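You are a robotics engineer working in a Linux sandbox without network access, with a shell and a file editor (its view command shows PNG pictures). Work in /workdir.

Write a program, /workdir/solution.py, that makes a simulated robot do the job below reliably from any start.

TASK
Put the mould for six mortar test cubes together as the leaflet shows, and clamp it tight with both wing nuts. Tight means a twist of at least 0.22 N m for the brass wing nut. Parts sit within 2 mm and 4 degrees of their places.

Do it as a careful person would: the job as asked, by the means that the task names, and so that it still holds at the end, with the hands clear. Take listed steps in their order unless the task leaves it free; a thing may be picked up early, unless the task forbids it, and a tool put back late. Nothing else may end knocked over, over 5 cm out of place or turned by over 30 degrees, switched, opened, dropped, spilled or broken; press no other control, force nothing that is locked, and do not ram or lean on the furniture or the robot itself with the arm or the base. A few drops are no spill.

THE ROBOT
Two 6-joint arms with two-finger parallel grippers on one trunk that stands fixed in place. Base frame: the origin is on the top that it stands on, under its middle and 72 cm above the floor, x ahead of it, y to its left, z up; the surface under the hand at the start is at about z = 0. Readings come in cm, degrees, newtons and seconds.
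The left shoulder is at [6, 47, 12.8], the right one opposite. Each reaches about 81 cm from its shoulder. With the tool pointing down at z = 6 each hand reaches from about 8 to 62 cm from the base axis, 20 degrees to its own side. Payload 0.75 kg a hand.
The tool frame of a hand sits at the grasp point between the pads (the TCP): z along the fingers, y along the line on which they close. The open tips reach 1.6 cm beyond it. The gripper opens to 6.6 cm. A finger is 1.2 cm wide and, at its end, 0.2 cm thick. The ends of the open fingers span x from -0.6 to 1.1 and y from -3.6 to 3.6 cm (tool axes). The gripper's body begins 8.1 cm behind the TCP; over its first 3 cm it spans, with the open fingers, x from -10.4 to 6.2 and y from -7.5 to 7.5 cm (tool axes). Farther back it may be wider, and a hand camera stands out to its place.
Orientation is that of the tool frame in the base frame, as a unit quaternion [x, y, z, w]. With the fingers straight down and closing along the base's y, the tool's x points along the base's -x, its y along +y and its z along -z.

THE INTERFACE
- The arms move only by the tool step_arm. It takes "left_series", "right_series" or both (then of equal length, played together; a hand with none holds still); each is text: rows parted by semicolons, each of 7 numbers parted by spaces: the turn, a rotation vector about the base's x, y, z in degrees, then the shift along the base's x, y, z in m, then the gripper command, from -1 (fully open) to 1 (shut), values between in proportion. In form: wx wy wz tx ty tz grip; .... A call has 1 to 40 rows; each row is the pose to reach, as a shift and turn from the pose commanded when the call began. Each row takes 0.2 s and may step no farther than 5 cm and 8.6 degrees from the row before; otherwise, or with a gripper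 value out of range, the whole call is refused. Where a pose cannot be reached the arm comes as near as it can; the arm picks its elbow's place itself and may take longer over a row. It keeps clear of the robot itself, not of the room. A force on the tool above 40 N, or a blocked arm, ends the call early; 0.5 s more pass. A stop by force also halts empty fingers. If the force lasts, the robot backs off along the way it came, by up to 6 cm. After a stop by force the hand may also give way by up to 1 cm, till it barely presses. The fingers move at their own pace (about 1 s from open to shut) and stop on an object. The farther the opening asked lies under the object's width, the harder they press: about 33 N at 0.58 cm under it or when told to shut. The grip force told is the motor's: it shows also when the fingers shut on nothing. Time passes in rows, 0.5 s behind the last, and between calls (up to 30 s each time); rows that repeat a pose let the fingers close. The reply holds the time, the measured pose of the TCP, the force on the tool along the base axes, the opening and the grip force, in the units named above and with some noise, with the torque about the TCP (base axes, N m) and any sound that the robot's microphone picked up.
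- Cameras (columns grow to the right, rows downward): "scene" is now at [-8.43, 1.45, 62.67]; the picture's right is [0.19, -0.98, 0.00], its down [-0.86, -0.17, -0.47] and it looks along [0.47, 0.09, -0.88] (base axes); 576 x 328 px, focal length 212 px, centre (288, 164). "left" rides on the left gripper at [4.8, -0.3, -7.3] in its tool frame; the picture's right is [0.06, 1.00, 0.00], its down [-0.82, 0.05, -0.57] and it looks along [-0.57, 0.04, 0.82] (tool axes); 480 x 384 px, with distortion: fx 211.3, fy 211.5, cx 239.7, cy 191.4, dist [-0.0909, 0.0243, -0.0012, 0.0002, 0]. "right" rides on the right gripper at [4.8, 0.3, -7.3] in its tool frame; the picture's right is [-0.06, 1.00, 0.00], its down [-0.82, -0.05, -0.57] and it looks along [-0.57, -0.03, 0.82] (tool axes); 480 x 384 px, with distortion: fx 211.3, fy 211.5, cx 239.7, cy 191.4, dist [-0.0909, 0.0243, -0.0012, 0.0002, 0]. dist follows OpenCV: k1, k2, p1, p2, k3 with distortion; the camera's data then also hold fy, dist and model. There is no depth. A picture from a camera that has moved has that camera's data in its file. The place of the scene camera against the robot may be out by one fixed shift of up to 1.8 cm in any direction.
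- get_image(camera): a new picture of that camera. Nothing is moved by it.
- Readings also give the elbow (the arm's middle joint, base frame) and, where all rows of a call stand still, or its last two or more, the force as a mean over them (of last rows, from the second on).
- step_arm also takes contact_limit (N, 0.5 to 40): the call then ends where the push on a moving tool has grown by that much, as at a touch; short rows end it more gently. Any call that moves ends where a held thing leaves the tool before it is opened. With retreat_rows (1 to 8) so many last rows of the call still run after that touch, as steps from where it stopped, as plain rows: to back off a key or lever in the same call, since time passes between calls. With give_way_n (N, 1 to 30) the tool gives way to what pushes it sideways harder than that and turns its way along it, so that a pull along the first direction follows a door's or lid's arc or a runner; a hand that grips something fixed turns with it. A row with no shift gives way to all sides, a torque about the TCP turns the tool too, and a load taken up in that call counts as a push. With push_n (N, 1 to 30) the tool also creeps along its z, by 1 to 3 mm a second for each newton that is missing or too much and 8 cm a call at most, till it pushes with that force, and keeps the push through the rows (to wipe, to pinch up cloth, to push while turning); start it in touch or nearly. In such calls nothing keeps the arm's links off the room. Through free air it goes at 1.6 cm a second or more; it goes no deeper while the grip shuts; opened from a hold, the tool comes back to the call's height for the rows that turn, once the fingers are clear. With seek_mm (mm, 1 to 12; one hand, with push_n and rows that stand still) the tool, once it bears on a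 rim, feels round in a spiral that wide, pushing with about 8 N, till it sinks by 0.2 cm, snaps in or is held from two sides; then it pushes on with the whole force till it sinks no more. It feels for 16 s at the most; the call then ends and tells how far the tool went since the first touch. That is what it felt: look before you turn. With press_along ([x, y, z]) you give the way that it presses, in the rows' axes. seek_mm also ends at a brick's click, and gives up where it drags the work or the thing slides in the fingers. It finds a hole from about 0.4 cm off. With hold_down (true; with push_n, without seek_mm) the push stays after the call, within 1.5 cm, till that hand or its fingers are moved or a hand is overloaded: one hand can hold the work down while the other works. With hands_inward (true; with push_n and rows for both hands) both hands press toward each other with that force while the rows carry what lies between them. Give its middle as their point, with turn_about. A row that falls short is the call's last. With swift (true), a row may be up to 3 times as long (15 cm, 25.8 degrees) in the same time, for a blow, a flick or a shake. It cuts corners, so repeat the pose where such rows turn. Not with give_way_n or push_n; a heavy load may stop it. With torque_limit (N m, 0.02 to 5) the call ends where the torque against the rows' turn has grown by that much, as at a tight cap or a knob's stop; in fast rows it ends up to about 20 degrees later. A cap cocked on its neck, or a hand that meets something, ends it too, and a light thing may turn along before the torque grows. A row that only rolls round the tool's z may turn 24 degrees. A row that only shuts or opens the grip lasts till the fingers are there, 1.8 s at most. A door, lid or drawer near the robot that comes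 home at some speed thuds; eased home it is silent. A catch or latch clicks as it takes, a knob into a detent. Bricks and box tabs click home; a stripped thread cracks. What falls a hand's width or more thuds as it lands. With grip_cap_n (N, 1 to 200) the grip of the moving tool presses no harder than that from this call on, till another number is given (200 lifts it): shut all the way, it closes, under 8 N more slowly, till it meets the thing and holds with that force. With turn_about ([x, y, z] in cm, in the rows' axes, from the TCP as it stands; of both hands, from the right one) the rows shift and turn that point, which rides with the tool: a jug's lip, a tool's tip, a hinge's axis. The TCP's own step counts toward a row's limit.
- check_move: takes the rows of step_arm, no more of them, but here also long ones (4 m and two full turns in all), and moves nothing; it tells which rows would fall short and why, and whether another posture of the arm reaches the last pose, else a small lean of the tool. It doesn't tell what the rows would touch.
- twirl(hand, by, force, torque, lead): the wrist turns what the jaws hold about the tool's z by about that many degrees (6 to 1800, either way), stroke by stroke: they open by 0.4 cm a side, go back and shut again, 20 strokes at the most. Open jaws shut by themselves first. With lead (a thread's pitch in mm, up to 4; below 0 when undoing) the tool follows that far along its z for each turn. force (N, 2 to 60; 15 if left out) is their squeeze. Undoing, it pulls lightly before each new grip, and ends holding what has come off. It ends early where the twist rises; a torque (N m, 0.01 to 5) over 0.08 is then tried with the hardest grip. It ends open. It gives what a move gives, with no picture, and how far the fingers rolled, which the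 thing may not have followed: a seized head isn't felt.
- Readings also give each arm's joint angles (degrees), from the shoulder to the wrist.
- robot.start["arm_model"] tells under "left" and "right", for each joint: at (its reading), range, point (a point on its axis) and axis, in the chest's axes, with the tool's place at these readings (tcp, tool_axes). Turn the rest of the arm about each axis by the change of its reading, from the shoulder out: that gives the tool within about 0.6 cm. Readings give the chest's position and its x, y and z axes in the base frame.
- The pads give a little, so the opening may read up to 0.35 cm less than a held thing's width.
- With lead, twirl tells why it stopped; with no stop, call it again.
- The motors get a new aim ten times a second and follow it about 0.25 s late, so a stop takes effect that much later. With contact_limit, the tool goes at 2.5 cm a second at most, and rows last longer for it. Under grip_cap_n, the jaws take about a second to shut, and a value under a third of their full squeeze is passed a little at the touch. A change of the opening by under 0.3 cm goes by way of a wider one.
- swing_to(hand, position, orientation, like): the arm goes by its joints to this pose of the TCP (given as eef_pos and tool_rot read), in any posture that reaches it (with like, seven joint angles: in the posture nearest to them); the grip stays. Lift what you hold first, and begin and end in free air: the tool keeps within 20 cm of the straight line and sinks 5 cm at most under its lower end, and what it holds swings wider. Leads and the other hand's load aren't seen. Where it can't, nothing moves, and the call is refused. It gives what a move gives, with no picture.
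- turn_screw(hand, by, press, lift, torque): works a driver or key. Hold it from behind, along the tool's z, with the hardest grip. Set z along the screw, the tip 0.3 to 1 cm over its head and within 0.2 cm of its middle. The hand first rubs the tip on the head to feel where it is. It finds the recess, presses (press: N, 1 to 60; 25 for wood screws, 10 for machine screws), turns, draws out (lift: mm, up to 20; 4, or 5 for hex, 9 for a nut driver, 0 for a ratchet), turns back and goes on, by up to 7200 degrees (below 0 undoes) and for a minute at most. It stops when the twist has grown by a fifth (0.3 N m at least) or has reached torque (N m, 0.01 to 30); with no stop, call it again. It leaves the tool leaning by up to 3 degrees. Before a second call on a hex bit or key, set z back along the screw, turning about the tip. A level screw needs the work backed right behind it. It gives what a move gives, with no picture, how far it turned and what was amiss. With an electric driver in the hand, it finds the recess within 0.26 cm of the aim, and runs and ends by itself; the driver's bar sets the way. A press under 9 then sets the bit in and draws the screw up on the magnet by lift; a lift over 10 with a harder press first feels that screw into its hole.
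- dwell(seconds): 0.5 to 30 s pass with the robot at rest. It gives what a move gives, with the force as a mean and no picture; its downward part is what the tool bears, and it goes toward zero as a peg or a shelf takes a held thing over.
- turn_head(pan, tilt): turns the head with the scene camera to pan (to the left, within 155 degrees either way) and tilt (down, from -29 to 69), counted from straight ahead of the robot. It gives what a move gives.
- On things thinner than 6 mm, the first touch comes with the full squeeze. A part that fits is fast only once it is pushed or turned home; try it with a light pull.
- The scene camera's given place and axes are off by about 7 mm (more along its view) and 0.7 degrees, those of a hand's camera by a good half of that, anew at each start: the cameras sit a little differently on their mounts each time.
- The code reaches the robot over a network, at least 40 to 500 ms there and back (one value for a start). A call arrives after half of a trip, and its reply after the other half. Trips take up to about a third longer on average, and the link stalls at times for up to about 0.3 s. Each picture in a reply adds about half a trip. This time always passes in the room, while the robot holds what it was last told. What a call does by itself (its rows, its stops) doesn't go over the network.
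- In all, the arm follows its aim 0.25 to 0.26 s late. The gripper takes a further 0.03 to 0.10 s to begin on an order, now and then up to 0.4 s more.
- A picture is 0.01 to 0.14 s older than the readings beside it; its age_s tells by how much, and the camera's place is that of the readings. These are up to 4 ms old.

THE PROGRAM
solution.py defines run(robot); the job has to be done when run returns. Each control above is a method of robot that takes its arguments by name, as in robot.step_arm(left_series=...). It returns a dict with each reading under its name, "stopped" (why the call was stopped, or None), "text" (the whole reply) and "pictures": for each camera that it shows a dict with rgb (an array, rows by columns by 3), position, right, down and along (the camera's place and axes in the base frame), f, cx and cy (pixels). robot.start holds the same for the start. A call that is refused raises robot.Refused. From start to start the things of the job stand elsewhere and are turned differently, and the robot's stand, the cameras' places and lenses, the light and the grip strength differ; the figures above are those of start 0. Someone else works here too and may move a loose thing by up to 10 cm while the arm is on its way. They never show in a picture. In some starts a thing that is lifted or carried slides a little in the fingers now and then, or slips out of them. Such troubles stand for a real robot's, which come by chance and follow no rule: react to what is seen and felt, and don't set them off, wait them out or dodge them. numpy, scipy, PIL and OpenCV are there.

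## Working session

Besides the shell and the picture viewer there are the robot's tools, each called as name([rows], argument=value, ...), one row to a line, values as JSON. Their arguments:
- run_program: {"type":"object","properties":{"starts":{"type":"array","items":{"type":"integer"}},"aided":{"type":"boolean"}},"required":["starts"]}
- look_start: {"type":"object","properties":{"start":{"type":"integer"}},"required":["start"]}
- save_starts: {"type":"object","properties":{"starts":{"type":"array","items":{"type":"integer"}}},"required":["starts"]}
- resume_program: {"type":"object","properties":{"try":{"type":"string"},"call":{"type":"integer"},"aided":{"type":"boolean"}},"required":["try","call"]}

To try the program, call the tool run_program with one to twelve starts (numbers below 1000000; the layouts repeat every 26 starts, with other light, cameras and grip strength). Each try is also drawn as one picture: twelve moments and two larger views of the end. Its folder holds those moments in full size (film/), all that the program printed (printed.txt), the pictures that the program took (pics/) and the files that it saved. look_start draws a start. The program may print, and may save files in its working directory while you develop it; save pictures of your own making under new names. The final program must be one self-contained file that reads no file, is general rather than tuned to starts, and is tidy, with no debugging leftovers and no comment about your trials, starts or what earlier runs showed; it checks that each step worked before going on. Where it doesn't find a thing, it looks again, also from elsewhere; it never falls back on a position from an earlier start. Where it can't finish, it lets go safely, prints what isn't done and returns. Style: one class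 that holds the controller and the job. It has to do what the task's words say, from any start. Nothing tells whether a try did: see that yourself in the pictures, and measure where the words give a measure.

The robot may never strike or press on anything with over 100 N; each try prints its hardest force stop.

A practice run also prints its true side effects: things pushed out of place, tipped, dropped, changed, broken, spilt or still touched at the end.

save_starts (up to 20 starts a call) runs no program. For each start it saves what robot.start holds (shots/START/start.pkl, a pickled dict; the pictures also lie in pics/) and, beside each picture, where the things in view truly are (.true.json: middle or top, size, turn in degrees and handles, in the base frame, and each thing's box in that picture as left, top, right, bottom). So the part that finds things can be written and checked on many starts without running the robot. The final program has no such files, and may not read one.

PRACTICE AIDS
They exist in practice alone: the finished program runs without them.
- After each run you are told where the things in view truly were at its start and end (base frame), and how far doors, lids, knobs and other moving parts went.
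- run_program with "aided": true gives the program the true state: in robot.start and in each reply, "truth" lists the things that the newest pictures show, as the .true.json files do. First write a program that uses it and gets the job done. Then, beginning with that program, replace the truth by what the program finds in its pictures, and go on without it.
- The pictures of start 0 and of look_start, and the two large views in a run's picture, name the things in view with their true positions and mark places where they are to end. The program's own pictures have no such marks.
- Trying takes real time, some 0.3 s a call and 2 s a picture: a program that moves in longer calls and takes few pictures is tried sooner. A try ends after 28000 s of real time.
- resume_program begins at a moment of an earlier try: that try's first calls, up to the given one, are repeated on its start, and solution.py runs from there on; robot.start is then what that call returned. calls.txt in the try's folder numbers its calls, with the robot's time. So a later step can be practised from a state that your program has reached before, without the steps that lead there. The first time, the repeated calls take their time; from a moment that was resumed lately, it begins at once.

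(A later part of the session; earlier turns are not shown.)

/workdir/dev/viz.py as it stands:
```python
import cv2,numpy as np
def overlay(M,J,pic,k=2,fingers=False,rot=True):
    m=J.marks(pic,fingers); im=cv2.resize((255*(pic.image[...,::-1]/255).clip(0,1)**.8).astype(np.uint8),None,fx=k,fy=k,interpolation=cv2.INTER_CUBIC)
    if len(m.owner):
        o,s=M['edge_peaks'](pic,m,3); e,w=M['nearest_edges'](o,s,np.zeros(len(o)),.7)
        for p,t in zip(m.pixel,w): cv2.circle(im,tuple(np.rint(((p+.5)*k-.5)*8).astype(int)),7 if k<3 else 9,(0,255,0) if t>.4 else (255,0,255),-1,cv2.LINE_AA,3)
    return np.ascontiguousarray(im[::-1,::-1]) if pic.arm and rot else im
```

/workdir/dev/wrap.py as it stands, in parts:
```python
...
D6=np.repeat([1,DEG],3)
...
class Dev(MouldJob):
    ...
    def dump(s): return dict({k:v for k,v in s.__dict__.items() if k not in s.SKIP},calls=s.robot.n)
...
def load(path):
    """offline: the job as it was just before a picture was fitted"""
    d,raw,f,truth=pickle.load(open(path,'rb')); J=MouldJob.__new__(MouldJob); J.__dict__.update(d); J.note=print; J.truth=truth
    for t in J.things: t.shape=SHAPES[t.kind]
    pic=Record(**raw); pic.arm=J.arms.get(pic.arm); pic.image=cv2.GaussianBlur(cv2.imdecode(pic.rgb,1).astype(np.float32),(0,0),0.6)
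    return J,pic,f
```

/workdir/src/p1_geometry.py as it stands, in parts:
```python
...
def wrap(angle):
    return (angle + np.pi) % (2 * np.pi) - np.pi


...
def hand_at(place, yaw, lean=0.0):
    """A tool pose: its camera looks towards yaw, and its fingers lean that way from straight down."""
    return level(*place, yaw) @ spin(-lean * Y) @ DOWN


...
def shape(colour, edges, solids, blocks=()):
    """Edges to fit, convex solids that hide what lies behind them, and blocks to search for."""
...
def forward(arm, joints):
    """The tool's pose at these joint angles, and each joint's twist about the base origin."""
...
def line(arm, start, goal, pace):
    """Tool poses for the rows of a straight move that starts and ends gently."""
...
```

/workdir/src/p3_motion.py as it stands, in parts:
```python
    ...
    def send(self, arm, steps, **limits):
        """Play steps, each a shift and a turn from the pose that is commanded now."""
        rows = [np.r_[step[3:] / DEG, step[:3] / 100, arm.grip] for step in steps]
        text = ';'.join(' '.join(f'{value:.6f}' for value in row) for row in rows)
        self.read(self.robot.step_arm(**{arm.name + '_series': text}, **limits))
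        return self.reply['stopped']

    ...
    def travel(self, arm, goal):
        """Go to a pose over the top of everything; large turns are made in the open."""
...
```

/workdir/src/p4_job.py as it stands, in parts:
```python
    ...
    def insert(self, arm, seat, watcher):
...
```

```bash
cd /workdir; sed -n 1,135p runs/008_start0/log.txt | cut -c1-230
```

```text
1 t3  mv l 9  at [25.00 21.72 34.33] err [ 0.00 -0.28  0.33 -0.40  0.36 -0.20] dq [-0.03  0.63 -1.39  0.57  0.67 -0.01] F [ 2.60 -1.60 -7.40] 
2 t6  mv r 10  at [ 24.82 -21.91  34.53] err [-0.18  0.09  0.53  0.48  0.31  0.54] dq [ 0.02  0.20 -1.30  0.58  0.91 -0.30] F [-1.80  0.20 -9.70] 
3 t6  see s 0.7s jump [ 0.18  0.28 -0.26 -0.28  0.10 -0.01] pl0:9/81 mi10:9/49 ou11:9/62 ou12:9/54 yo13:9/35 yo14:9/32 nu15:8/17 nu16:7/18
4 t14  mv r 13  at [26.32 -3.35 16.09] err [ 0.17 -0.19 -0.91 -0.64  0.17 -0.23] dq [-0.23  0.38  1.11 -0.11 -0.84  0.03] F [ -5.60 -17.30  -4.50] 
5 t14  see r 0.5s jump [ 0.95  0.16 -0.13  0.52  2.11 -0.36] pl0:9/167 pa8:8/35 pa9:7/53 nu15:8/30
6 t18  mv r 12  at [24.07  0.68 13.71] err [-0.10 -0.07 -0.27 -1.36 -0.88 -0.18] dq [ 0.58  0.65 -0.54 -1.27  0.93  0.76] F [ -6.40 -22.80  -5.90] 
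7 t18  see r 0.5s jump [-0.06 -0.11  0.16 -0.27  0.32 -0.07] pl0:8/220 pa4:8/21 pa5:8/44
8 t24  mv r 20  at [28.15  1.55 13.00] err [ 0.09 -0.02 -0.04 -1.61  2.68 -0.07] dq [-0.78  2.41 -4.23  1.84  4.39 -0.73] F [-11.70 -24.40  -6.80] 
9 t24  see r 0.4s jump [-0.25  0.11  0.02 -0.29  0.12 -0.22] pl0:8/166 mi10:9/93 ou11:8/109 ou12:9/30 nu16:9/20
10 t27  mv r 9  at [29.98 -8.45 13.74] err [ 0.08 -0.03  0.73  0.58  0.14 -0.31] dq [-0.29 -0.64 -0.41  0.33  0.70  0.20] F [11.10 13.30  1.00] 
11 t27  see r 0.4s jump [-0.19  0.09 -0.07 -0.05  0.62 -0.32] pl0:8/231 mi10:8/57 ou11:8/63 ou12:6/56 nu15:8/13 nu16:9/14
12 t31  mv r 13  at [ 23.00 -27.97  22.71] err [ 0.00  0.05  0.73 -0.14 -1.19  0.16] dq [ 0.84 -0.41 -1.00 -1.00  0.78  0.67] F [ 2.60  4.40 -1.50] 
13 t34  mv l 10  at [24.90 14.95 16.04] err [ 0.23  0.29 -0.96  1.28  0.48  0.55] dq [-0.41  0.97  0.64 -0.23 -0.25  0.20] F [0.60 0.40 6.80] 
14 t34  see l 0.6s jump [ 0.10 -0.24  0.24 -0.47  2.70  0.18] pl0:8/160 mi10:9/131 ou11:7/41 ou12:9/116
15 t38  mv l 12  at [23.30 10.69 14.00] err [-0.17 -0.08  0.01  0.80 -0.83  0.13] dq [ 0.80  0.26 -0.34 -1.12  0.53  1.18] F [-4.80 13.20 -3.90] 
16 t38  see l 0.4s jump [-0.06  0.02  0.04 -0.17  0.12 -0.04] pl0:8/244 mi10:8/33 ou11:7/113
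17 t44  mv l 20  at [27.47  9.75 12.94] err [ 0.02  0.03 -0.10  1.05  2.14  0.17] dq [-0.67  1.26 -1.72  1.42  2.45 -0.86] F [-4.60  7.10 -0.90] 
18 t44  see l 0.5s jump [-0.14 -0.02 -0.05 -0.07 -0.06  0.12] pl0:8/159 pa2:9/14 pa3:9/15 pa4:9/16 pa5:8/20 pa8:9/13 pa9:8/19 yo13:8/37 yo14:8/45
19 t47  mv l 8  at [29.41 19.79 13.43] err [ 0.00  0.04  0.41 -0.48  0.11  0.07] dq [-0.31 -0.45 -0.21  0.41  0.59 -0.18] F [ 11.00 -11.30  -2.50] 
20 t47  see l 0.5s jump [ 0.22  0.03  0.01  0.01 -0.21 -0.03] pl0:8/223 pa5:8/15 ou11:9/42 yo13:7/15 yo14:9/19 nu15:8/52
21 t48 CHECKPOINT ready
21 t48 plan -9.00 0.00 [0.00 0.00 1.00]
22 t52  mv l 11  at [36.18 34.03 10.17] err [-0.11 -0.01 -0.12  0.15  0.06 -0.06] dq [ 0.16 -0.01  0.27 -0.13 -0.14  0.16] F [ 0.30 -0.80  6.50] 
24 t53  see l 0.5s jump [-0.05 -0.04 -0.03  0.08 -0.16  0.02] pl0:8/46 mi10:9/161 ou11:9/91 ou12:9/153 yo14:8/20
25 t56  mv l 6  at [36.15 33.87  7.42] err [-0.03 -0.14  0.12  0.12  0.14  0.00] dq [ 0.27  0.04 -0.30 -0.05  0.46  0.28] F [1.00 0.00 6.20] 
26 t56  see l 0.3s jump [ 0.01  0.01 -0.03 -0.06  0.02  0.05] pl0:7/46 mi10:9/164 ou11:7/20 ou12:8/151
27 t58  mv l 2  at [36.21 34.11  7.34] err [ 0.03  0.09  0.03  0.02 -0.36 -0.11] dq [-0.07 -0.24  0.25 -0.20 -0.33 -0.06] F [11.60 -6.90 -2.00] 
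28 t60  mv l 8  at [36.08 33.99  4.25] err [-0.10 -0.03  0.04 -0.05 -0.27  0.29] dq [ 0.16 -0.30  0.33 -0.10 -0.26  0.52] F [1.20 0.80 6.30] 
29 t61  mv l 2  at [36.35 34.01  4.31] err [ 0.16  0.00  0.09 -0.28 -0.05 -0.35] dq [-0.26  0.02 -0.26  0.30  0.04 -0.79] F [-11.60   4.40  -0.30] 
30 t62  mv l 2  at [36.17 34.10  4.16] err [-0.01  0.09 -0.05  0.03  0.09 -0.25] dq [-0.14  0.04  0.08  0.01 -0.04 -0.39] F [ 4.40 -1.60  2.50] 
31 t64  mv l 2  at [36.27 34.01  4.34] err [ 0.10 -0.00  0.13  0.37 -0.10  0.30] dq [ 0.16  0.04 -0.36 -0.46  0.41  0.72] F [ 0.50  0.90 -4.90] 
32 t65  mv l 2  at [36.18 33.89  4.24] err [-0.01 -0.12  0.02 -0.32 -0.05 -0.28] dq [ 0.04 -0.07  0.03  0.33 -0.16 -0.44] F [13.30 -7.30 -3.00] 
33 t66  mv l 2  at [36.22 34.00  4.22] err [ 0.03 -0.01  0.01 -0.12 -0.14  0.10] dq [-0.04 -0.05  0.05  0.06 -0.17  0.04] F [ 3.60 -2.70 -0.50] 
34 t66  see l 0.4s jump [ 0.03  0.01 -0.04 -0.08  0.01 -0.04] pl0:7/48 mi10:9/162 ou12:8/79
35 t68 grip middle wall 1.14 [ 0.06 -0.01 -0.02 -0.02  0.34  0.05]
36 t68  see l 0.4s jump [-0.01 -0.01 -0.00 -0.04  0.00 -0.01] pl0:7/20 mi10:9/157 ou12:8/75 l-held [-0.04 -0.00 -0.01 -0.18 -0.01 -0.04]
37 t71  mv l 7  at [36.19 34.12  6.34] err [ 0.02  0.06 -0.07  0.39 -0.10  0.06] dq [ 0.13  0.12  0.02 -0.48 -0.04  0.45] F [  3.10  -0.40 -13.40] 
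38 t71  see l 0.4s jump [-0.06 -0.00  0.03  0.06 -0.20 -0.13] pl0:7/21 mi10:9/157 ou12:8/116 l-held [-0.05  0.00 -0.00 -0.22 -0.15 -0.00]
39 t74  mv r 10  at [ 25.48 -19.95  12.33] err [ 0.23  0.16 -0.70 -0.67  0.64  0.49] dq [-0.25  1.68 -0.38  0.42 -0.16 -1.05] F [1.40 1.70 7.30] 
41 t81  mv l 23  at [27.64  5.30 12.73] err [ 0.05 -0.10 -0.93  1.15 -0.27  0.14] dq [ 0.32  1.21 -0.10 -0.76 -0.17  0.59] F [ 2.50 -2.20  3.10] 
42 t81  see l 0.4s jump [-0.04  0.02  0.03 -0.02  0.13  0.13] pl0:9/82 mi10:9/157 yo14:8/54 l-held [-0.05  0.00  0.00 -0.25 -0.12  0.03]
43 t81  see r 0.6s jump [ 0.00  0.01 -0.06  0.05  0.16 -0.02] pl0:8/149 pa3:5/73 pa4:6/85 pa5:8/24 pa7:7/90 pa8:8/63 pa9:7/30 mi10:8/76 ou11:7/49 ou12:3/16 l-held [-0.05  0.01 -0.01 -0.43 -0.06  0.02]
44 t85  mv l 8  at [27.37  5.54  7.26] err [-0.11  0.18  0.05  0.23 -0.22  0.25] dq [ 0.16 -0.34  0.47 -0.32  0.00  0.51] F [-0.20 -1.00  2.90] 
45 t86  mv l 2  at [27.55  5.21  7.28] err [ 0.07 -0.15  0.06 -0.26 -0.09  0.17] dq [ 0.00  0.10 -0.29  0.03 -0.07  0.16] F [-8.40 15.20 -2.90] 
46 t88  mv l 2  at [27.50  5.46  7.14] err [ 0.02  0.11 -0.08  0.29  0.17 -0.23] dq [-0.09  0.09  0.00  0.03  0.23 -0.34] F [  6.80 -14.60  -4.80] 
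47 t89  mv l 2  at [27.56  5.35  7.10] err [ 0.07 -0.01 -0.11 -0.06 -0.10 -0.20] dq [-0.05  0.08  0.10 -0.07 -0.28 -0.21] F [  9.10 -16.60  -3.70] 
48 t90  mv l 2  at [27.39  5.36  7.20] err [-0.10  0.00 -0.02  0.05  0.19  0.23] dq [0.04 0.02 0.00 0.16 0.12 0.22] F [  2.90  -3.40 -10.70] 
49 t90  see l 0.4s jump [-0.04 -0.02  0.02  0.01  0.01 -0.12] pl0:9/86 pa9:7/16 mi10:9/156 yo14:8/42 l-held [-0.05  0.01 -0.00 -0.39 -0.10  0.02]
49 t90 offset left [-0.13 -0.07  2.03 -0.16  0.34  0.08]
50 t90  see r 0.3s jump [ 0.01  0.02  0.01  0.01 -0.02  0.03] pl0:8/128 pa3:5/78 pa4:7/85 pa5:8/24 pa7:8/90 pa8:8/63 pa9:7/31 mi10:8/58 ou11:7/43 l-held [-0.05  0.01 -0.01 -0.46 -0.09  0.01]
50 t90 offset right [-0.11 -0.06  2.03 -0.15  0.31  0.09]
51 t92  mv l 2  at [27.43  5.32  7.31] err [-0.05 -0.04  0.10 -0.02  0.03  0.09] dq [ 0.06 -0.05 -0.12  0.04  0.16  0.13] F [ 2.50 -4.40 -9.00] 
52 t94  mv l 2  at [27.59  5.52  7.15] err [ 0.11  0.16 -0.06  0.20 -0.25 -0.34] dq [-0.07 -0.09  0.29 -0.34 -0.14 -0.30] F [  4.60 -10.70  -0.60] 
53 t95  mv l 2  at [27.41  5.39  7.26] err [-0.08  0.03  0.05  0.13 -0.09  0.13] dq [ 0.13 -0.09  0.04 -0.15  0.14  0.31] F [-7.30 15.70 -4.20] 
54 t96  mv l 2  at [27.40  5.32  7.26] err [-0.09 -0.03  0.04 -0.09  0.17  0.14] dq [ 0.03 -0.05 -0.02  0.20  0.07  0.10] F [-5.70  9.80 -0.10] 
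55 t97  mv l 2  at [27.53  5.35  7.23] err [ 0.05 -0.01  0.01 -0.06  0.00 -0.36] dq [-0.06 -0.00 -0.02  0.03 -0.05 -0.43] F [-5.30  8.20  0.00] 
56 t97  see l 0.3s jump [-0.00  0.00 -0.01 -0.01 -0.02 -0.00] pl0:8/87 pa9:8/17 mi10:9/156 yo14:9/37 l-held [-0.05  0.01 -0.01 -0.39 -0.10  0.01]
56 t97 offset left [ 0.01 -0.04  2.04 -0.25  0.20 -0.41]
57 t97  see r 0.3s jump [ 0.01  0.01  0.03 -0.01  0.07 -0.01] pl0:8/130 pa3:6/82 pa4:7/85 pa5:8/23 pa7:8/90 pa8:8/62 pa9:7/31 mi10:8/58 ou11:6/44 l-held [-0.05  0.01 -0.01 -0.44 -0.09  0.01]
57 t97 offset right [ 0.03 -0.06  2.04 -0.25  0.15 -0.38]
58 t100  mv l 2  at [27.59  5.36  7.18] err [ 0.10 -0.00 -0.04 -0.00 -0.10  0.22] dq [-0.07  0.09 -0.06 -0.10 -0.06  0.19] F [-1.10  5.00 -1.40] 
59 t101  mv l 2  at [27.36  5.39  7.16] err [-0.13  0.04 -0.05  0.39  0.04 -0.11] dq [ 0.17  0.11 -0.06 -0.14  0.33  0.10] F [ 4.00 -7.10 -5.90] 
60 t102  mv l 2  at [27.48  5.32  7.20] err [-0.01 -0.03 -0.02 -0.12  0.13  0.13] dq [-0.05  0.03 -0.01  0.18 -0.07  0.03] F [  5.70 -12.00  -5.00] 
61 t103  mv l 2  at [27.53  5.38  7.22] err [ 0.04  0.02  0.01  0.08 -0.10 -0.13] dq [-0.00  0.01 -0.03 -0.13  0.04 -0.10] F [  5.40 -10.60  -6.50] 
62 t105  mv l 2  at [27.47  5.36  7.24] err [-0.02  0.00  0.03 -0.06 -0.04  0.39] dq [ 0.03 -0.07  0.07 -0.01 -0.05  0.42] F [  5.40 -10.60  -4.70] 
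63 t105  see l 0.3s jump [-0.02 -0.00  0.00  0.00  0.01  0.04] pl0:8/86 pa9:9/13 mi10:9/155 yo14:8/42 l-held [-0.05  0.01 -0.01 -0.42 -0.10  0.02]
63 t105 offset left [-0.03 -0.06  2.07 -0.23  0.12  0.38]
64 t105  see r 0.4s jump [-0.00 -0.01  0.01 -0.03  0.05 -0.01] pl0:9/127 pa3:6/83 pa4:7/85 pa5:8/23 pa7:7/90 pa8:8/62 pa9:7/31 mi10:8/58 ou11:7/44 l-held [-0.05  0.01 -0.01 -0.45 -0.09  0.02]
64 t105 offset right [-0.02 -0.04  2.07 -0.22  0.10  0.38]
65 t107  mv l 2  at [27.61  5.41  7.28] err [ 0.11  0.05  0.07  0.10 -0.50 -0.30] dq [ 0.05 -0.12  0.08 -0.52 -0.09 -0.07] F [-0.20  0.30 -2.30] 
66 t108  mv l 2  at [27.44  5.35  7.26] err [-0.05 -0.00  0.04 -0.02  0.14  0.03] dq [-0.01 -0.04 -0.03  0.15  0.11 -0.03] F [-5.30  9.90 -1.40] 
67 t110  mv l 2  at [27.58  5.41  7.11] err [ 0.09  0.06 -0.10  0.07 -0.11 -0.02] dq [-0.07  0.06  0.11 -0.14 -0.15 -0.04] F [-2.10  4.90  0.70] 
68 t111  mv l 2  at [27.47  5.26  7.37] err [-0.02 -0.08  0.15 -0.07  0.24  0.39] dq [-0.04  0.06 -0.42  0.26  0.41  0.25] F [-4.20  8.40 -6.20] 
69 t112  mv l 2  at [27.52  5.30  7.15] err [ 0.02 -0.05 -0.06 -0.16 -0.04 -0.33] dq [-0.01  0.03  0.07  0.04 -0.28 -0.35] F [  9.00 -16.20  -3.40] 
70 t112  see l 0.3s jump [ 0.00 -0.00 -0.00 -0.00 -0.01 -0.02] pl0:9/87 pa9:7/17 mi10:9/155 yo14:9/37 l-held [-0.05  0.01 -0.01 -0.42 -0.11  0.02]
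70 t112 offset left [-0.00 -0.07  1.97 -0.37  0.17 -0.38]
71 t112  see r 0.3s jump [-0.00 -0.00  0.00 -0.00  0.03 -0.00] pl0:8/127 pa3:6/84 pa4:7/86 pa5:8/23 pa7:7/90 pa8:8/62 pa9:7/32 mi10:8/58 ou11:7/44 l-held [-0.05  0.01 -0.01 -0.44 -0.10  0.02]
71 t112 offset right [ 0.01 -0.08  1.97 -0.37  0.14 -0.36]
72 t116  mv l 10 P at [27.45  5.43  5.75] err [-0.05  0.07 -0.00  0.07 -0.42 -0.06] dq [ 0.18 -0.23  0.41 -0.45 -0.29  0.30] F [ 0.90 -0.60  2.30] 
72 t116 lowered 0.60 [-0.01  0.09  0.59  0.06 -0.43 -0.05]
73 t118  mv l 8 P at [27.45  5.42  5.22] err [-0.04  0.07  0.27 -0.05 -0.48 -0.09] dq [ 0.18 -0.50  0.32 -0.45 -0.06  0.27] F [-0.60 -2.30  9.60] 
73 t118 lowered -0.20 [-0.00  0.07  0.06 -0.06 -0.48 -0.08]
74 t118  see l 0.4s jump [-0.02 -0.01 -0.01  0.01 -0.04 -0.06] pl0:8/97 pa9:8/17 mi10:8/157 yo14:8/41 l-held [-0.04  0.01 -0.02 -0.23  0.20  0.03]
75 t118  see r 0.3s jump [ 0.00  0.01  0.01 -0.02  0.02 -0.00] pl0:9/122 pa3:6/84 pa4:7/86 pa5:8/24 pa7:7/90 pa8:8/64 pa9:8/32 mi10:8/52 ou11:7/27 l-held [-0.04  0.02 -0.02 -0.52  0.20  0.01]
75 t118 deep [-0.00  0.05  0.04  0.12 -0.49 -0.13]
77 t123  mv l 8  at [27.56  5.34  9.26] err [ 0.11 -0.07  0.14 -0.12 -0.39  0.16] dq [ 0.05 -0.04 -0.19 -0.31 -0.03  0.30] F [ 2.20 -4.20 -8.80] 
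78 t123  see l 0.5s jump [-0.02 -0.04  0.02 -0.01  0.01  0.08] pl0:8/115 pa6:8/13 pa7:9/14 pa8:9/17 pa9:8/27 mi10:9/156 yo14:8/51
79 t123  see r 0.3s jump [ 0.01  0.00  0.00 -0.01  0.02  0.00] pl0:8/126 pa3:6/84 pa4:7/86 pa5:8/24 pa7:8/90 pa8:8/64 pa9:8/32 mi10:8/73 ou11:7/47
79 t123 seated middle wall [-0.02  0.01  0.03 -0.02 -0.24 -0.02]
80 t126 CHECKPOINT middle
81 t130  mv l 17  at [23.26 33.13 10.90] err [-0.19  0.08  0.69 -0.46  0.49 -0.13] dq [-0.45 -1.00 -0.64  0.77  1.70 -0.98] F [-0.80  0.10  7.30] 
83 t131  see l 0.5s jump [ 0.02 -0.01  0.03  0.06  0.02  0.00] pl0:8/131 pa9:8/15 mi10:6/36 ou11:9/140 ou12:8/179 yo13:8/19 yo14:8/19 nu15:8/23 nu16:8/58
83 t131 grooves [ 6.58 -2.43]
83 t131 plan -9.00 0.00 [-6.20  0.00  1.00]
84 t134  mv l 4  at [23.50 32.98 10.37] err [ 0.07 -0.07  0.07 -0.21 -0.49 -0.10] dq [ 0.18 -0.23  0.05 -0.18 -0.32  0.17] F [0.20 1.60 7.20] 
86 t135  see l 0.4s jump [ 0.01 -0.00 -0.01  0.00  0.01 -0.01] pl0:8/93 pa9:8/15 mi10:6/36 ou11:9/140 ou12:8/122 yo13:8/19 yo14:8/18 nu16:8/60
87 t138  mv l 7  at [23.28 33.00  7.45] err [-0.13 -0.02  0.15  0.41 -0.32 -0.26] dq [ 0.71 -0.36 -0.01 -0.61  0.42  0.76] F [-0.40  0.50  7.80] 
88 t139  mv l 2  at [23.40 33.08  7.26] err [-0.03  0.08 -0.04 -0.09  0.31  0.12] dq [-0.36  0.03  0.06  0.33  0.08 -0.42] F [-1.60  0.20  7.00] 
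89 t139  see l 0.4s jump [-0.02 -0.02  0.03 -0.04  0.03 -0.02] pl0:9/96 mi10:6/52 ou11:9/144 ou12:8/114 nu16:8/70
90 t142  mv l 8  at [23.43 32.97  4.21] err [-0.00 -0.03  0.01  0.09 -0.28  0.05] dq [ 0.28 -0.09  0.06 -0.33 -0.11  0.56] F [-0.50  0.90  7.30] 
91 t142  see l 0.4s jump [-0.01 -0.02 -0.03  0.02  0.05  0.05] pl0:8/103 mi10:5/36 ou11:9/143 ou12:9/99 nu16:8/46
92 t144 grip outer wall 1.16 [ 0.07 -0.01 -0.04  0.11  0.05  0.03]
93 t144  see l 0.4s jump [ 0.00  0.01  0.01 -0.01  0.02  0.01] pl0:8/44 mi10:8/20 ou11:9/143 ou12:9/80 nu16:8/54 l-held [-0.01 -0.00 -0.07  0.16 -0.07  0.05]
94 t147  mv l 7  at [23.36 32.97  6.41] err [-0.05  0.01  0.11 -0.14 -0.20 -0.21] dq [ 0.07 -0.41  0.12 -0.03  0.04 -0.13] F [  2.40  -2.90 -15.00] 
95 t147  see l 0.4s jump [ 0.05 -0.01  0.02 -0.02  0.04 -0.05] pl0:8/40 mi10:8/21 ou11:9/143 ou12:9/98 nu16:8/66 l-held [-0.02 -0.01 -0.08  0.25 -0.03  0.03]
96 t150  mv r 7  at [ 19.08 -20.27  14.05] err [ 0.17  0.35  1.04  1.23 -1.02  0.13] dq [ 0.23 -0.92 -0.99 -0.42  0.29  0.35] F [8.00 9.00 1.90] 
98 t156  mv l 22  at [21.45  4.92 12.45] err [ 0.13  0.08 -1.12  1.71 -0.28 -0.02] dq [ 0.17  1.44  0.01 -0.83  0.10  0.32] F [ 0.80 -0.50  2.70] 
99 t156  see l 0.5s jump [-0.00 -0.04  0.09 -0.02  0.10  0.04] pl0:9/87 mi10:9/148 ou11:9/141 yo14:8/28 l-held [-0.01 -0.04 -0.07  1.14 -0.02  0.10]
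100 t156  see r 0.4s jump [ 0.08  0.03  0.11  0.15  0.15 -0.00] pl0:8/93 pa3:7/84 pa4:6/41 pa5:7/32 pa7:7/97 pa8:7/31 pa9:6/23 mi10:9/59 ou11:8/66 nu15:8/17 l-held [-0.01 -0.00 -0.06  0.03 -0.01  0.09]
101 t160  mv l 8  at [21.25  4.97  7.26] err [-0.08  0.11  0.12  0.10  0.13  0.34] dq [ 0.01 -0.22  0.12  0.10  0.26  0.30] F [ 0.10 -1.40  2.80] 
102 t162  mv l 2  at [21.37  4.93  7.07] err [ 0.04  0.07 -0.07  0.18 -0.09 -0.17] dq [-0.01  0.04  0.08 -0.15  0.02 -0.12] F [-5.40 14.20 -2.40] 
103 t163  mv l 2  at [21.36  4.75  7.17] err [ 0.03 -0.11  0.03 -0.25 -0.03  0.26] dq [-0.01  0.04 -0.13  0.05 -0.15  0.24] F [-2.90  5.90 -4.50] 
104 t164  mv l 2  at [21.39  4.87  7.16] err [ 0.06  0.00  0.02  0.06 -0.12 -0.02] dq [-0.01  0.03 -0.08 -0.14  0.07  0.02] F [ 4.20 -9.60 -4.70] 
105 t165  mv l 2  at [21.27  4.85  7.13] err [-0.07 -0.01 -0.01  0.01  0.22 -0.40] dq [-0.01  0.02 -0.02  0.23  0.05 -0.49] F [  4.10 -14.20  -5.00] 
106 t165  see l 0.3s jump [-0.06 -0.02  0.03  0.02  0.04  0.01] pl0:9/57 pa6:9/17 pa7:8/18 pa8:8/16 pa9:8/14 mi10:8/133 ou11:9/143 l-held [-0.01 -0.00 -0.06  0.16 -0.03  0.10]
106 t165 offset left [-0.14 -0.04  2.04 -0.19  0.45 -0.45]
107 t165  see r 0.3s jump [ 0.00 -0.01  0.00  0.02  0.04  0.03] pl0:8/99 pa3:6/84 pa4:6/38 pa5:7/32 pa7:7/97 pa8:7/31 pa9:6/23 mi10:8/85 ou11:8/71 ou12:4/13 nu15:8/17 l-held [-0.01 -0.00 -0.07  0.08  0.00  0.08]
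107 t165 offset right [-0.12 -0.02  2.06 -0.18  0.43 -0.42]
108 t167  mv l 2  at [21.41  4.91  7.18] err [ 0.08  0.05  0.06  0.05 -0.27  0.26] dq [ 0.01 -0.08  0.03 -0.30  0.03  0.37] F [-4.10 11.80 -6.30] 
109 t169  mv l 2  at [21.40  4.77  6.97] err [ 0.07 -0.09 -0.16  0.17 -0.09 -0.09] dq [ 0.02  0.38 -0.28 -0.15  0.03 -0.01] F [-4.80 15.10 -4.00] 
110 t170  mv l 2  at [21.28  4.80  7.00] err [-0.05 -0.05 -0.13  0.09  0.17  0.04] dq [ 0.02  0.24 -0.12  0.15  0.02  0.00] F [  5.60 -19.10  -8.20] 
111 t171  mv l 2  at [21.26  4.90  7.10] err [-0.06  0.04 -0.03  0.05  0.17  0.06] dq [-0.01 -0.03  0.10  0.16  0.03 -0.01] F [  5.80 -18.20  -9.60] 
112 t172  mv l 2  at [21.40  4.99  7.13] err [ 0.07  0.13  0.00  0.16 -0.21  0.10] dq [-0.03 -0.12  0.20 -0.27  0.02  0.17] F [ 0.50 -1.60 -9.50] 
113 t172  see l 0.3s jump [-0.02  0.01 -0.02  0.03  0.00 -0.02] pl0:9/60 pa6:8/17 pa7:8/19 pa8:7/16 pa9:8/15 mi10:8/137 ou11:9/143 l-held [-0.00 -0.00 -0.07  0.13 -0.01  0.08]
113 t172 offset left [ 0.08  0.12  2.04 -0.00 -0.04  0.02]
114 t172  see r 0.3s jump [ 0.00 -0.01 -0.00  0.03  0.01  0.00] pl0:8/99 pa3:7/84 pa4:7/38 pa5:7/32 pa7:7/97 pa8:6/31 pa9:6/24 mi10:9/85 ou11:8/72 nu15:9/17 l-held [-0.00 -0.00 -0.07  0.06  0.01  0.07]
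114 t172 offset right [ 0.10  0.12  2.06 -0.01 -0.08  0.03]
115 t174  mv l 2  at [21.29  4.90  7.19] err [-0.03  0.05  0.07 -0.00 -0.15  0.05] dq [ 0.08 -0.17  0.14 -0.16 -0.01  0.19] F [-3.80 14.30 -5.10] 
116 t176  mv l 2  at [21.31  4.78  7.29] err [-0.02 -0.07  0.16  0.01 -0.10  0.06] dq [ 0.09 -0.01 -0.31 -0.10  0.31  0.18] F [-5.90 16.40 -5.60] 
117 t177  mv l 2  at [21.17  4.98  6.88] err [-0.15  0.14 -0.26  0.04  0.47  0.02] dq [-0.06 -0.02  0.55  0.46 -0.35 -0.20] F [-0.30 -3.00  2.30] 
118 t178  mv l 2  at [21.44  4.89  7.17] err [ 0.12  0.04  0.05  0.26 -0.25  0.08] dq [-0.01  0.07 -0.20 -0.34  0.31  0.18] F [-4.00 17.40 -5.30] 
119 t179  mv l 2  at [21.34  4.81  7.05] err [ 0.01 -0.04 -0.07  0.01 -0.09 -0.17] dq [ 0.04  0.11 -0.02 -0.10 -0.11 -0.09] F [ 2.10 -3.90 -4.10] 
120 t179  see l 0.3s jump [ 0.01 -0.02  0.01  0.00 -0.01 -0.01] pl0:9/59 pa6:9/17 pa7:9/17 pa8:8/17 pa9:7/14 mi10:9/133 ou11:9/143 l-held [-0.00 -0.00 -0.07  0.14 -0.01  0.07]
120 t179 offset left [-0.00 -0.05  1.97 -0.12  0.10 -0.26]
121 t179  see r 0.3s jump [ 0.01  0.01 -0.00 -0.01  0.03  0.01] pl0:8/98 pa3:7/84 pa4:6/38 pa5:7/32 pa7:7/97 pa8:7/31 pa9:7/25 mi10:8/85 ou11:8/71 nu15:8/17 l-held [-0.00 -0.00 -0.07  0.08 -0.01  0.07]
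```

View /workdir/start0/pics/000_scene.png

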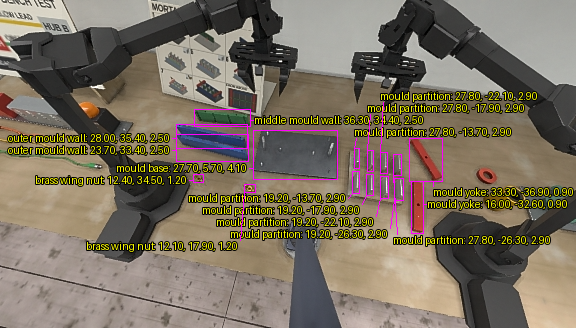

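```bash
cd /workdir; sed -n 18,24p runs/008_start0/calls.txt | cut -c1-200; cat > solution.py <<'EOF'
import sys; sys.path.insert(0,'/workdir/dev')
import wrap, pickle
from wrap import *
def job(J):
    arm=J.left; rng=np.random.default_rng(1); D=[]
    J.travel(arm,hand_at((27,8,14),-90*DEG,0))
    aim=arm.joints+arm.slack
    def go(d,n,tag):
        nonlocal aim
        o=forward(arm,aim)[0]; q0=arm.joints.copy(); t0=J.reply['clock']
        J.send(arm,[gap(forward(arm,aim+d*min(1,(k+1)/n))[0],o) for k in range(n+1)])
        aim=aim+d; r=J.reply
        D.append((tag,n,d,aim.copy(),q0,arm.joints.copy(),r['clock'],r['left_contact_force'],r['left_wrist_torque']))
    base=aim.copy()
    for k in range(90):
        n=(1,2,5)[k%3]
        go(base+rng.normal(size=6)*(DEAD_BAND+0.25*DEG)-aim,n,'rand')
        if k%3==0 or k%7==0: go(np.zeros(6),3,'still')
    pickle.dump(D,open('D.pkl','wb'))
def run(robot): wrap.go(robot,job,resume='/workdir/runs/008_start0/ready.pkl')
EOF
```

```text
18 43.6 s get_image
19 46.7 s step_arm
20 46.8 s get_image
21 48.4 s step_arm
22 51.5 s step_arm
23 52.9 s step_arm
24 53.0 s get_image
```

resume_program(try="008_start0", call=21)

```text
start 0: the program crashed; ended at 48 s after 0 calls; force stops 0; side effects: none; picture: runs/009_start0/film.png
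truly, at the start (base frame, cm): mould base middle [27.7, 5.7, 4.1], turned -86.0 degrees; outer mould wall middle [23.7, 33.4, 2.5], turned -95.0 degrees; outer mould wall middle [28.0, 35.4, 2.5], turned -93.0 degrees; middle mould wall middle [36.3, 34.4, 2.5], turned -87.0 degrees; mould partition middle [19.2, -13.7, 2.9], turned -90.0 degrees; mould partition middle [19.2, -17.9, 2.9], turned -90.0 degrees; mould partition middle [19.2, -22.1, 2.9], turned -90.0 degrees; mould partition middle [19.2, -26.3, 2.9], turned -90.0 degrees; mould partition middle [27.8, -13.7, 2.9], turned -90.0 degrees; mould partition middle [27.8, -17.9, 2.9], turned -90.0 degrees; mould partition middle [27.8, -22.1, 2.9], turned -90.0 degrees; mould partition middle [27.8, -26.3, 2.9], turned -90.0 degrees; mould yoke middle [16.0, -32.6, 0.9], turned -95.0 degrees; mould yoke middle [33.3, -36.9, 0.9], turned -66.0 degrees; brass wing nut middle [12.1, 17.9, 1.2], turned -114.0 degrees; brass wing nut middle [12.4, 34.5, 1.2], turned -118.0 degrees
truly, at the end (base frame, cm): mould base middle [27.7, 5.7, 4.1], turned -86.0 degrees; outer mould wall middle [23.7, 33.4, 2.5], turned -95.0 degrees; outer mould wall middle [28.0, 35.4, 2.5], turned -93.0 degrees; middle mould wall middle [36.3, 34.4, 2.5], turned -87.0 degrees; mould partition middle [19.2, -13.7, 2.9], turned -90.0 degrees; mould partition middle [19.2, -17.9, 2.9], turned -90.0 degrees; mould partition middle [19.2, -22.1, 2.9], turned -90.0 degrees; mould partition middle [19.2, -26.3, 2.9], turned -90.0 degrees; mould partition middle [27.8, -13.7, 2.9], turned -90.0 degrees; mould partition middle [27.8, -17.9, 2.9], turned -90.0 degrees; mould partition middle [27.8, -22.1, 2.9], turned -90.0 degrees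; mould partition middle [27.8, -26.3, 2.9], turned -90.0 degrees; mould yoke middle [16.0, -32.6, 0.9], turned -95.0 degrees; mould yoke middle [33.3, -36.9, 0.9], turned -66.0 degrees; brass wing nut middle [12.1, 17.9, 1.2], turned -114.0 degrees; brass wing nut middle [12.4, 34.5, 1.2], turned -118.0 degrees
Traceback (most recent call last):
  File "solution.py", line 20, in run
    def run(robot): wrap.go(robot,job,resume='/workdir/runs/008_start0/ready.pkl')
                    ^^^^^^^
AttributeError: 'function' object has no attribute 'go'
```

```bash
cd /workdir; sed -i 's/^import wrap, pickle/import pickle/; s/wrap\.go(robot,job/go(robot,job/; s/def go(d,n,tag)/def mv(d,n,tag)/; s/        go(base/        mv(base/; s/: go(np.zeros/: mv(np.zeros/' solution.py; tail -5 solution.py
```

```text
        n=(1,2,5)[k%3]
        mv(base+rng.normal(size=6)*(DEAD_BAND+0.25*DEG)-aim,n,'rand')
        if k%3==0 or k%7==0: mv(np.zeros(6),3,'still')
    pickle.dump(D,open('D.pkl','wb'))
def run(robot): go(robot,job,resume='/workdir/runs/008_start0/ready.pkl')
```

resume_program(try="008_start0", call=21)

```text
start 0: the program ran to its end; ended at 226 s after 129 calls; force stops 0; side effects: none; picture: runs/010_start0/film.png
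truly, at the start (base frame, cm): mould base middle [27.7, 5.7, 4.1], turned -86.0 degrees; outer mould wall middle [23.7, 33.4, 2.5], turned -95.0 degrees; outer mould wall middle [28.0, 35.4, 2.5], turned -93.0 degrees; middle mould wall middle [36.3, 34.4, 2.5], turned -87.0 degrees; mould partition middle [19.2, -13.7, 2.9], turned -90.0 degrees; mould partition middle [19.2, -17.9, 2.9], turned -90.0 degrees; mould partition middle [19.2, -22.1, 2.9], turned -90.0 degrees; mould partition middle [19.2, -26.3, 2.9], turned -90.0 degrees; mould partition middle [27.8, -13.7, 2.9], turned -90.0 degrees; mould partition middle [27.8, -17.9, 2.9], turned -90.0 degrees; mould partition middle [27.8, -22.1, 2.9], turned -90.0 degrees; mould partition middle [27.8, -26.3, 2.9], turned -90.0 degrees; mould yoke middle [16.0, -32.6, 0.9], turned -95.0 degrees; mould yoke middle [33.3, -36.9, 0.9], turned -66.0 degrees; brass wing nut middle [12.1, 17.9, 1.2], turned -114.0 degrees; brass wing nut middle [12.4, 34.5, 1.2], turned -118.0 degrees
truly, at the end (base frame, cm): mould base middle [27.7, 5.7, 4.1], turned -86.0 degrees; outer mould wall middle [23.7, 33.4, 2.5], turned -95.0 degrees; outer mould wall middle [28.0, 35.4, 2.5], turned -93.0 degrees; middle mould wall middle [36.3, 34.4, 2.5], turned -87.0 degrees; mould partition middle [19.2, -13.7, 2.9], turned -90.0 degrees; mould partition middle [19.2, -17.9, 2.9], turned -90.0 degrees; mould partition middle [19.2, -22.1, 2.9], turned -90.0 degrees; mould partition middle [19.2, -26.3, 2.9], turned -90.0 degrees; mould partition middle [27.8, -13.7, 2.9], turned -90.0 degrees; mould partition middle [27.8, -17.9, 2.9], turned -90.0 degrees; mould partition middle [27.8, -22.1, 2.9], turned -90.0 degrees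; mould partition middle [27.8, -26.3, 2.9], turned -90.0 degrees; mould yoke middle [16.0, -32.6, 0.9], turned -95.0 degrees; mould yoke middle [33.3, -36.9, 0.9], turned -66.0 degrees; brass wing nut middle [12.1, 17.9, 1.2], turned -114.0 degrees; brass wing nut middle [12.4, 34.5, 1.2], turned -118.0 degrees
end call 150 t226 cpu2
```

```bash
cd /workdir; python3 -c "import matplotlib" ; cat > dev/t11.py <<'EOF'
import pickle,numpy as np,cv2,sys
DEG=np.pi/180
D=pickle.load(open(sys.argv[1]+'/D.pkl','rb'))
im=np.full((600,1200,3),255,np.uint8)
for j in range(6):
    lag0=np.array([(d[3][j]-d[4][j]) for d in D])/DEG; mv=np.array([d[5][j]-d[4][j] for d in D])/DEG
    R=np.abs(lag0).max()*1.05; cx,cy=200+400*(j%3),150+300*(j//3); s=190/R
    cv2.line(im,(cx-190,cy),(cx+190,cy),(200,200,200)); cv2.line(im,(cx,cy-140),(cx,cy+140),(200,200,200))
    for k in np.arange(-5,5,.5):
        if abs(k*s)<190: cv2.line(im,(int(cx+k*s),cy-4),(int(cx+k*s),cy+4),(0,0,0))
    for a,b,d in zip(lag0,mv,D):
        c=(0,0,0) if d[0]=='still' else {1:(0,0,255),2:(0,160,0),5:(255,0,0)}[d[1]]
        cv2.circle(im,(int(cx+a*s),int(cy-(a-b)*s*1.5)),2,c,-1)
    cv2.putText(im,'j%d'%j,(cx-180,cy-120),0,.6,(0,0,0))
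    print(j,'still rms',np.sqrt(np.mean([m*m for m,d in zip(mv,D) if d[0]=='still'])).round(3))
cv2.imwrite('pics/b.png',im)
EOF
python3 dev/t11.py runs/010_start0
```

```text
0 still rms 0.024
1 still rms 0.029
2 still rms 0.069
3 still rms 0.033
4 still rms 0.07
5 still rms 0.018Traceback (most recent call last):
  File "<string>", line 1, in <module>
    import matplotlib
ModuleNotFoundError: No module named 'matplotlib'
```

View /workdir/pics/b.png

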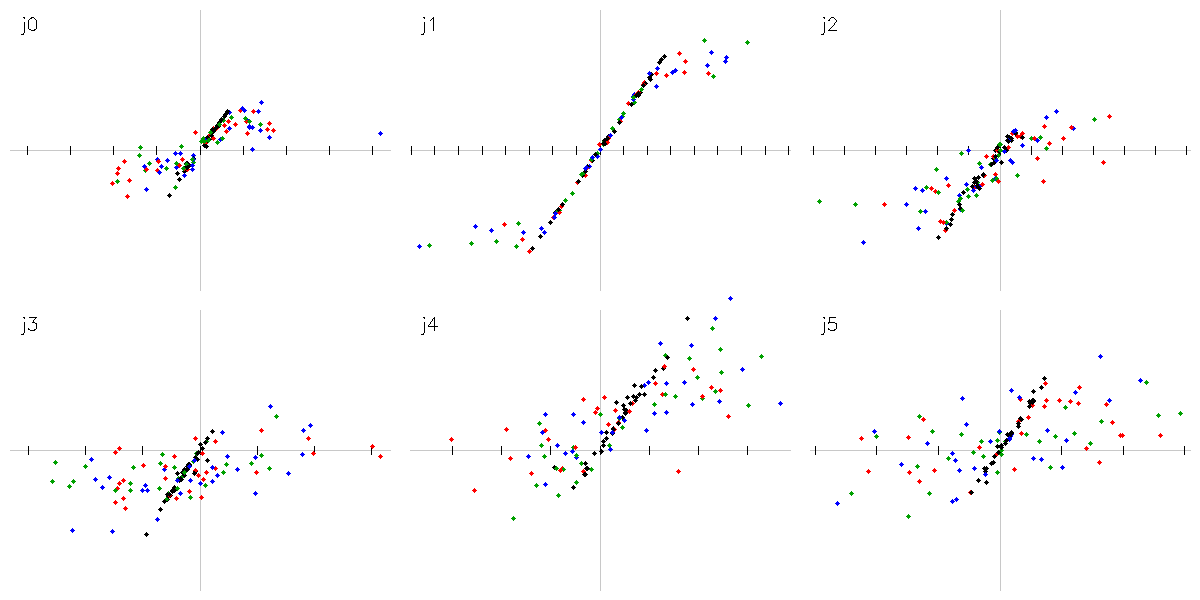

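```bash
cd /workdir; cat > dev/t12.py <<'EOF'
import pickle,numpy as np,sys
from scipy.optimize import least_squares
np.set_printoptions(precision=2,suppress=True,linewidth=200)
DEG=np.pi/180
D=[d for d in pickle.load(open(sys.argv[1]+'/D.pkl','rb')) if d[0]=='rand'][1:]
dd=np.array([d[2] for d in D])/DEG; aim=np.array([d[3] for d in D])/DEG; q0=np.array([d[4] for d in D])/DEG; q1=np.array([d[5] for d in D])/DEG
A=aim-aim.mean(0); t=np.linspace(-1,1,len(D)); F=np.array([np.r_[d[7],d[8]] for d in D])
res=[]
for j in range(6):
    for name,Xr in (('none',np.zeros((len(D),0))),('t',np.c_[t,t*t,t**3]),('aim',np.c_[A,t,t*t]),('d',np.c_[dd,t,t*t]),('aim+d',np.c_[A,dd,t,t*t]),('mv',np.c_[q1-q0,t,t*t])):
        def f(p):
            cmd=aim[:,j]+p[0]+Xr@p[2:]
            return np.clip(q0[:,j],cmd-p[1],cmd+p[1])-q1[:,j]
        r=least_squares(f,np.r_[0,.2,np.zeros(Xr.shape[1])])
        print(j,name,'rms %.3f'%np.sqrt(np.mean(r.fun**2)),r.x)
        if name=='t': res.append(r.fun)
res=np.array(res); print(np.corrcoef(res)); print([np.corrcoef(r[1:],r[:-1])[0,1].round(2) for r in res])
EOF
python3 dev/t12.py runs/010_start0
```

```text
0 none rms 0.076 [-0.03  0.17]
0 t rms 0.075 [-0.03  0.17 -0.07  0.    0.09]
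0 aim rms 0.073 [-0.03  0.18  0.01 -0.   -0.01 -0.02  0.01  0.04 -0.01 -0.  ]
0 d rms 0.069 [-0.03  0.14 -0.05 -0.    0.01  0.03  0.02  0.05 -0.01  0.  ]
0 aim+d rms 0.067 [-0.03  0.17  0.04 -0.01 -0.03 -0.08  0.   -0.03 -0.04  0.01  0.02  0.06  0.02  0.06 -0.01  0.  ]
0 mv rms 0.068 [-0.03  0.19  0.03 -0.01  0.01 -0.    0.02  0.07 -0.01 -0.01]
1 none rms 0.091 [-0.01  1.24]
1 t rms 0.079 [ 0.01  1.24 -0.32  0.02  0.32]
1 aim rms 0.065 [-0.03  1.05 -0.03 -0.1   0.02 -0.05 -0.06 -0.15 -0.03  0.09]
1 d rms 0.069 [-0.02  1.05 -0.02 -0.07  0.01 -0.08 -0.03 -0.05 -0.12  0.03]
1 aim+d rms 0.057 [-0.04  0.97  0.02 -0.02  0.08 -0.08  0.02 -0.29 -0.1  -0.1  -0.05 -0.07 -0.02  0.11 -0.08  0.03]
1 mv rms 0.077 [ 0.01  1.16 -0.03 -0.06 -0.01 -0.03 -0.05 -0.11 -0.12  0.04]
2 none rms 0.178 [0.23 0.34]
2 t rms 0.177 [ 0.25  0.32  0.1  -0.07 -0.08]
2 aim rms 0.161 [ 0.22  0.27  0.11  0.08 -0.04 -0.02 -0.02  0.08  0.05 -0.01]
2 d rms 0.156 [ 0.26  0.21  0.01  0.05 -0.12 -0.01  0.01 -0.02  0.09 -0.04]
2 aim+d rms 0.145 [ 0.25  0.21  0.18  0.07  0.04 -0.08 -0.02  0.13 -0.11  0.01 -0.13  0.05  0.02 -0.08  0.05 -0.09]
2 mv rms 0.168 [ 0.24  0.33  0.04  0.07  0.03  0.01 -0.08  0.02  0.06 -0.08]
3 none rms 0.112 [0.12 0.07]
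3 t rms 0.108 [ 0.12  0.07 -0.02  0.02  0.11]
3 aim rms 0.102 [ 0.11  0.08  0.03 -0.01 -0.02 -0.02  0.   -0.1   0.04  0.01]
3 d rms 0.097 [ 0.13  0.03  0.01 -0.   -0.01 -0.09  0.01 -0.05  0.05  0.01]
3 aim+d rms 0.095 [ 0.13  0.04 -0.   -0.    0.    0.04 -0.02 -0.03  0.01 -0.   -0.01 -0.11  0.02 -0.03  0.05  0.02]
3 mv rms 0.097 [ 0.11  0.1  -0.03 -0.01 -0.03  0.02  0.01 -0.1   0.05  0.03]
4 none rms 0.175 [-0.23  0.25]
4 t rms 0.169 [-0.27  0.26 -0.17  0.12  0.25]
4 aim rms 0.162 [-0.28  0.29 -0.11 -0.05 -0.02  0.    0.07  0.01  0.01  0.14]
4 d rms 0.156 [-0.26  0.16 -0.02 -0.04  0.02  0.02 -0.12  0.01 -0.03  0.07]
4 aim+d rms 0.149 [-0.26  0.16 -0.07 -0.02 -0.07 -0.    0.09  0.06  0.04 -0.02  0.05  0.03 -0.17 -0.02 -0.03  0.1 ]
4 mv rms 0.152 [-0.29  0.38 -0.12 -0.08 -0.02 -0.02  0.23  0.04 -0.    0.14]
5 none rms 0.139 [-0.06  0.1 ]
5 t rms 0.138 [-0.06  0.1   0.    0.   -0.04]
5 aim rms 0.130 [-0.06  0.09  0.06 -0.03  0.02 -0.02  0.04 -0.02 -0.01 -0.01]
5 d rms 0.128 [-0.06  0.08  0.06 -0.01  0.03  0.01  0.02 -0.02 -0.02  0.01]
5 aim+d rms 0.124 [-0.07  0.06  0.01 -0.03 -0.07 -0.1  -0.02  0.    0.05  0.    0.07  0.05  0.02 -0.04  0.    0.04]
5 mv rms 0.123 [-0.06  0.18  0.07 -0.03  0.08  0.03  0.06  0.15 -0.01  0.01]
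[[ 1.    0.1  -0.08 -0.5   0.15  0.49]
 [ 0.1   1.   -0.29 -0.07  0.19  0.01]
 [-0.08 -0.29  1.    0.15 -0.59 -0.1 ]
 [-0.5  -0.07  0.15  1.   -0.24 -0.24]
 [ 0.15  0.19 -0.59 -0.24  1.    0.24]
 [ 0.49  0.01 -0.1  -0.24  0.24  1.  ]]
[np.float64(0.09), np.float64(0.05), np.float64(0.05), np.float64(-0.21), np.float64(-0.14), np.float64(-0.01)]
```

```bash
cd /workdir; cat > solution.py <<'EOF'
import sys; sys.path.insert(0,'/workdir/dev')
from wrap import *
def job(J):
    arm=J.left; D=[]
    J.travel(arm,hand_at((27,8,14),-90*DEG,0))
    for size,rows,ax in ((0.001,2,0),(0.03,2,0),(-0.03,2,0),(0.1,2,0),(-0.1,5,0),(-0.1,2,2),(0.001,2,3),(0.1,2,5)):
        out=[]
        for k in range(12):
            d=np.zeros(6); d[ax]=size*(1 if ax<3 else DEG); T0=forward(arm,arm.joints)[0]
            J.send(arm,[d*min(1,(i+1)/rows) for i in range(rows+1)])
            out.append(gap(forward(arm,arm.joints)[0],T0)/D6)
        out=np.array(out); print(size,rows,ax,'mean',out[3:].mean(0),'sd',out[3:].std(0)); print('   ',out[:,ax])
    print(J.reply['text'])
def run(robot): go(robot,job,resume='/workdir/runs/008_start0/ready.pkl')
EOF
```

```text
(no output)
```

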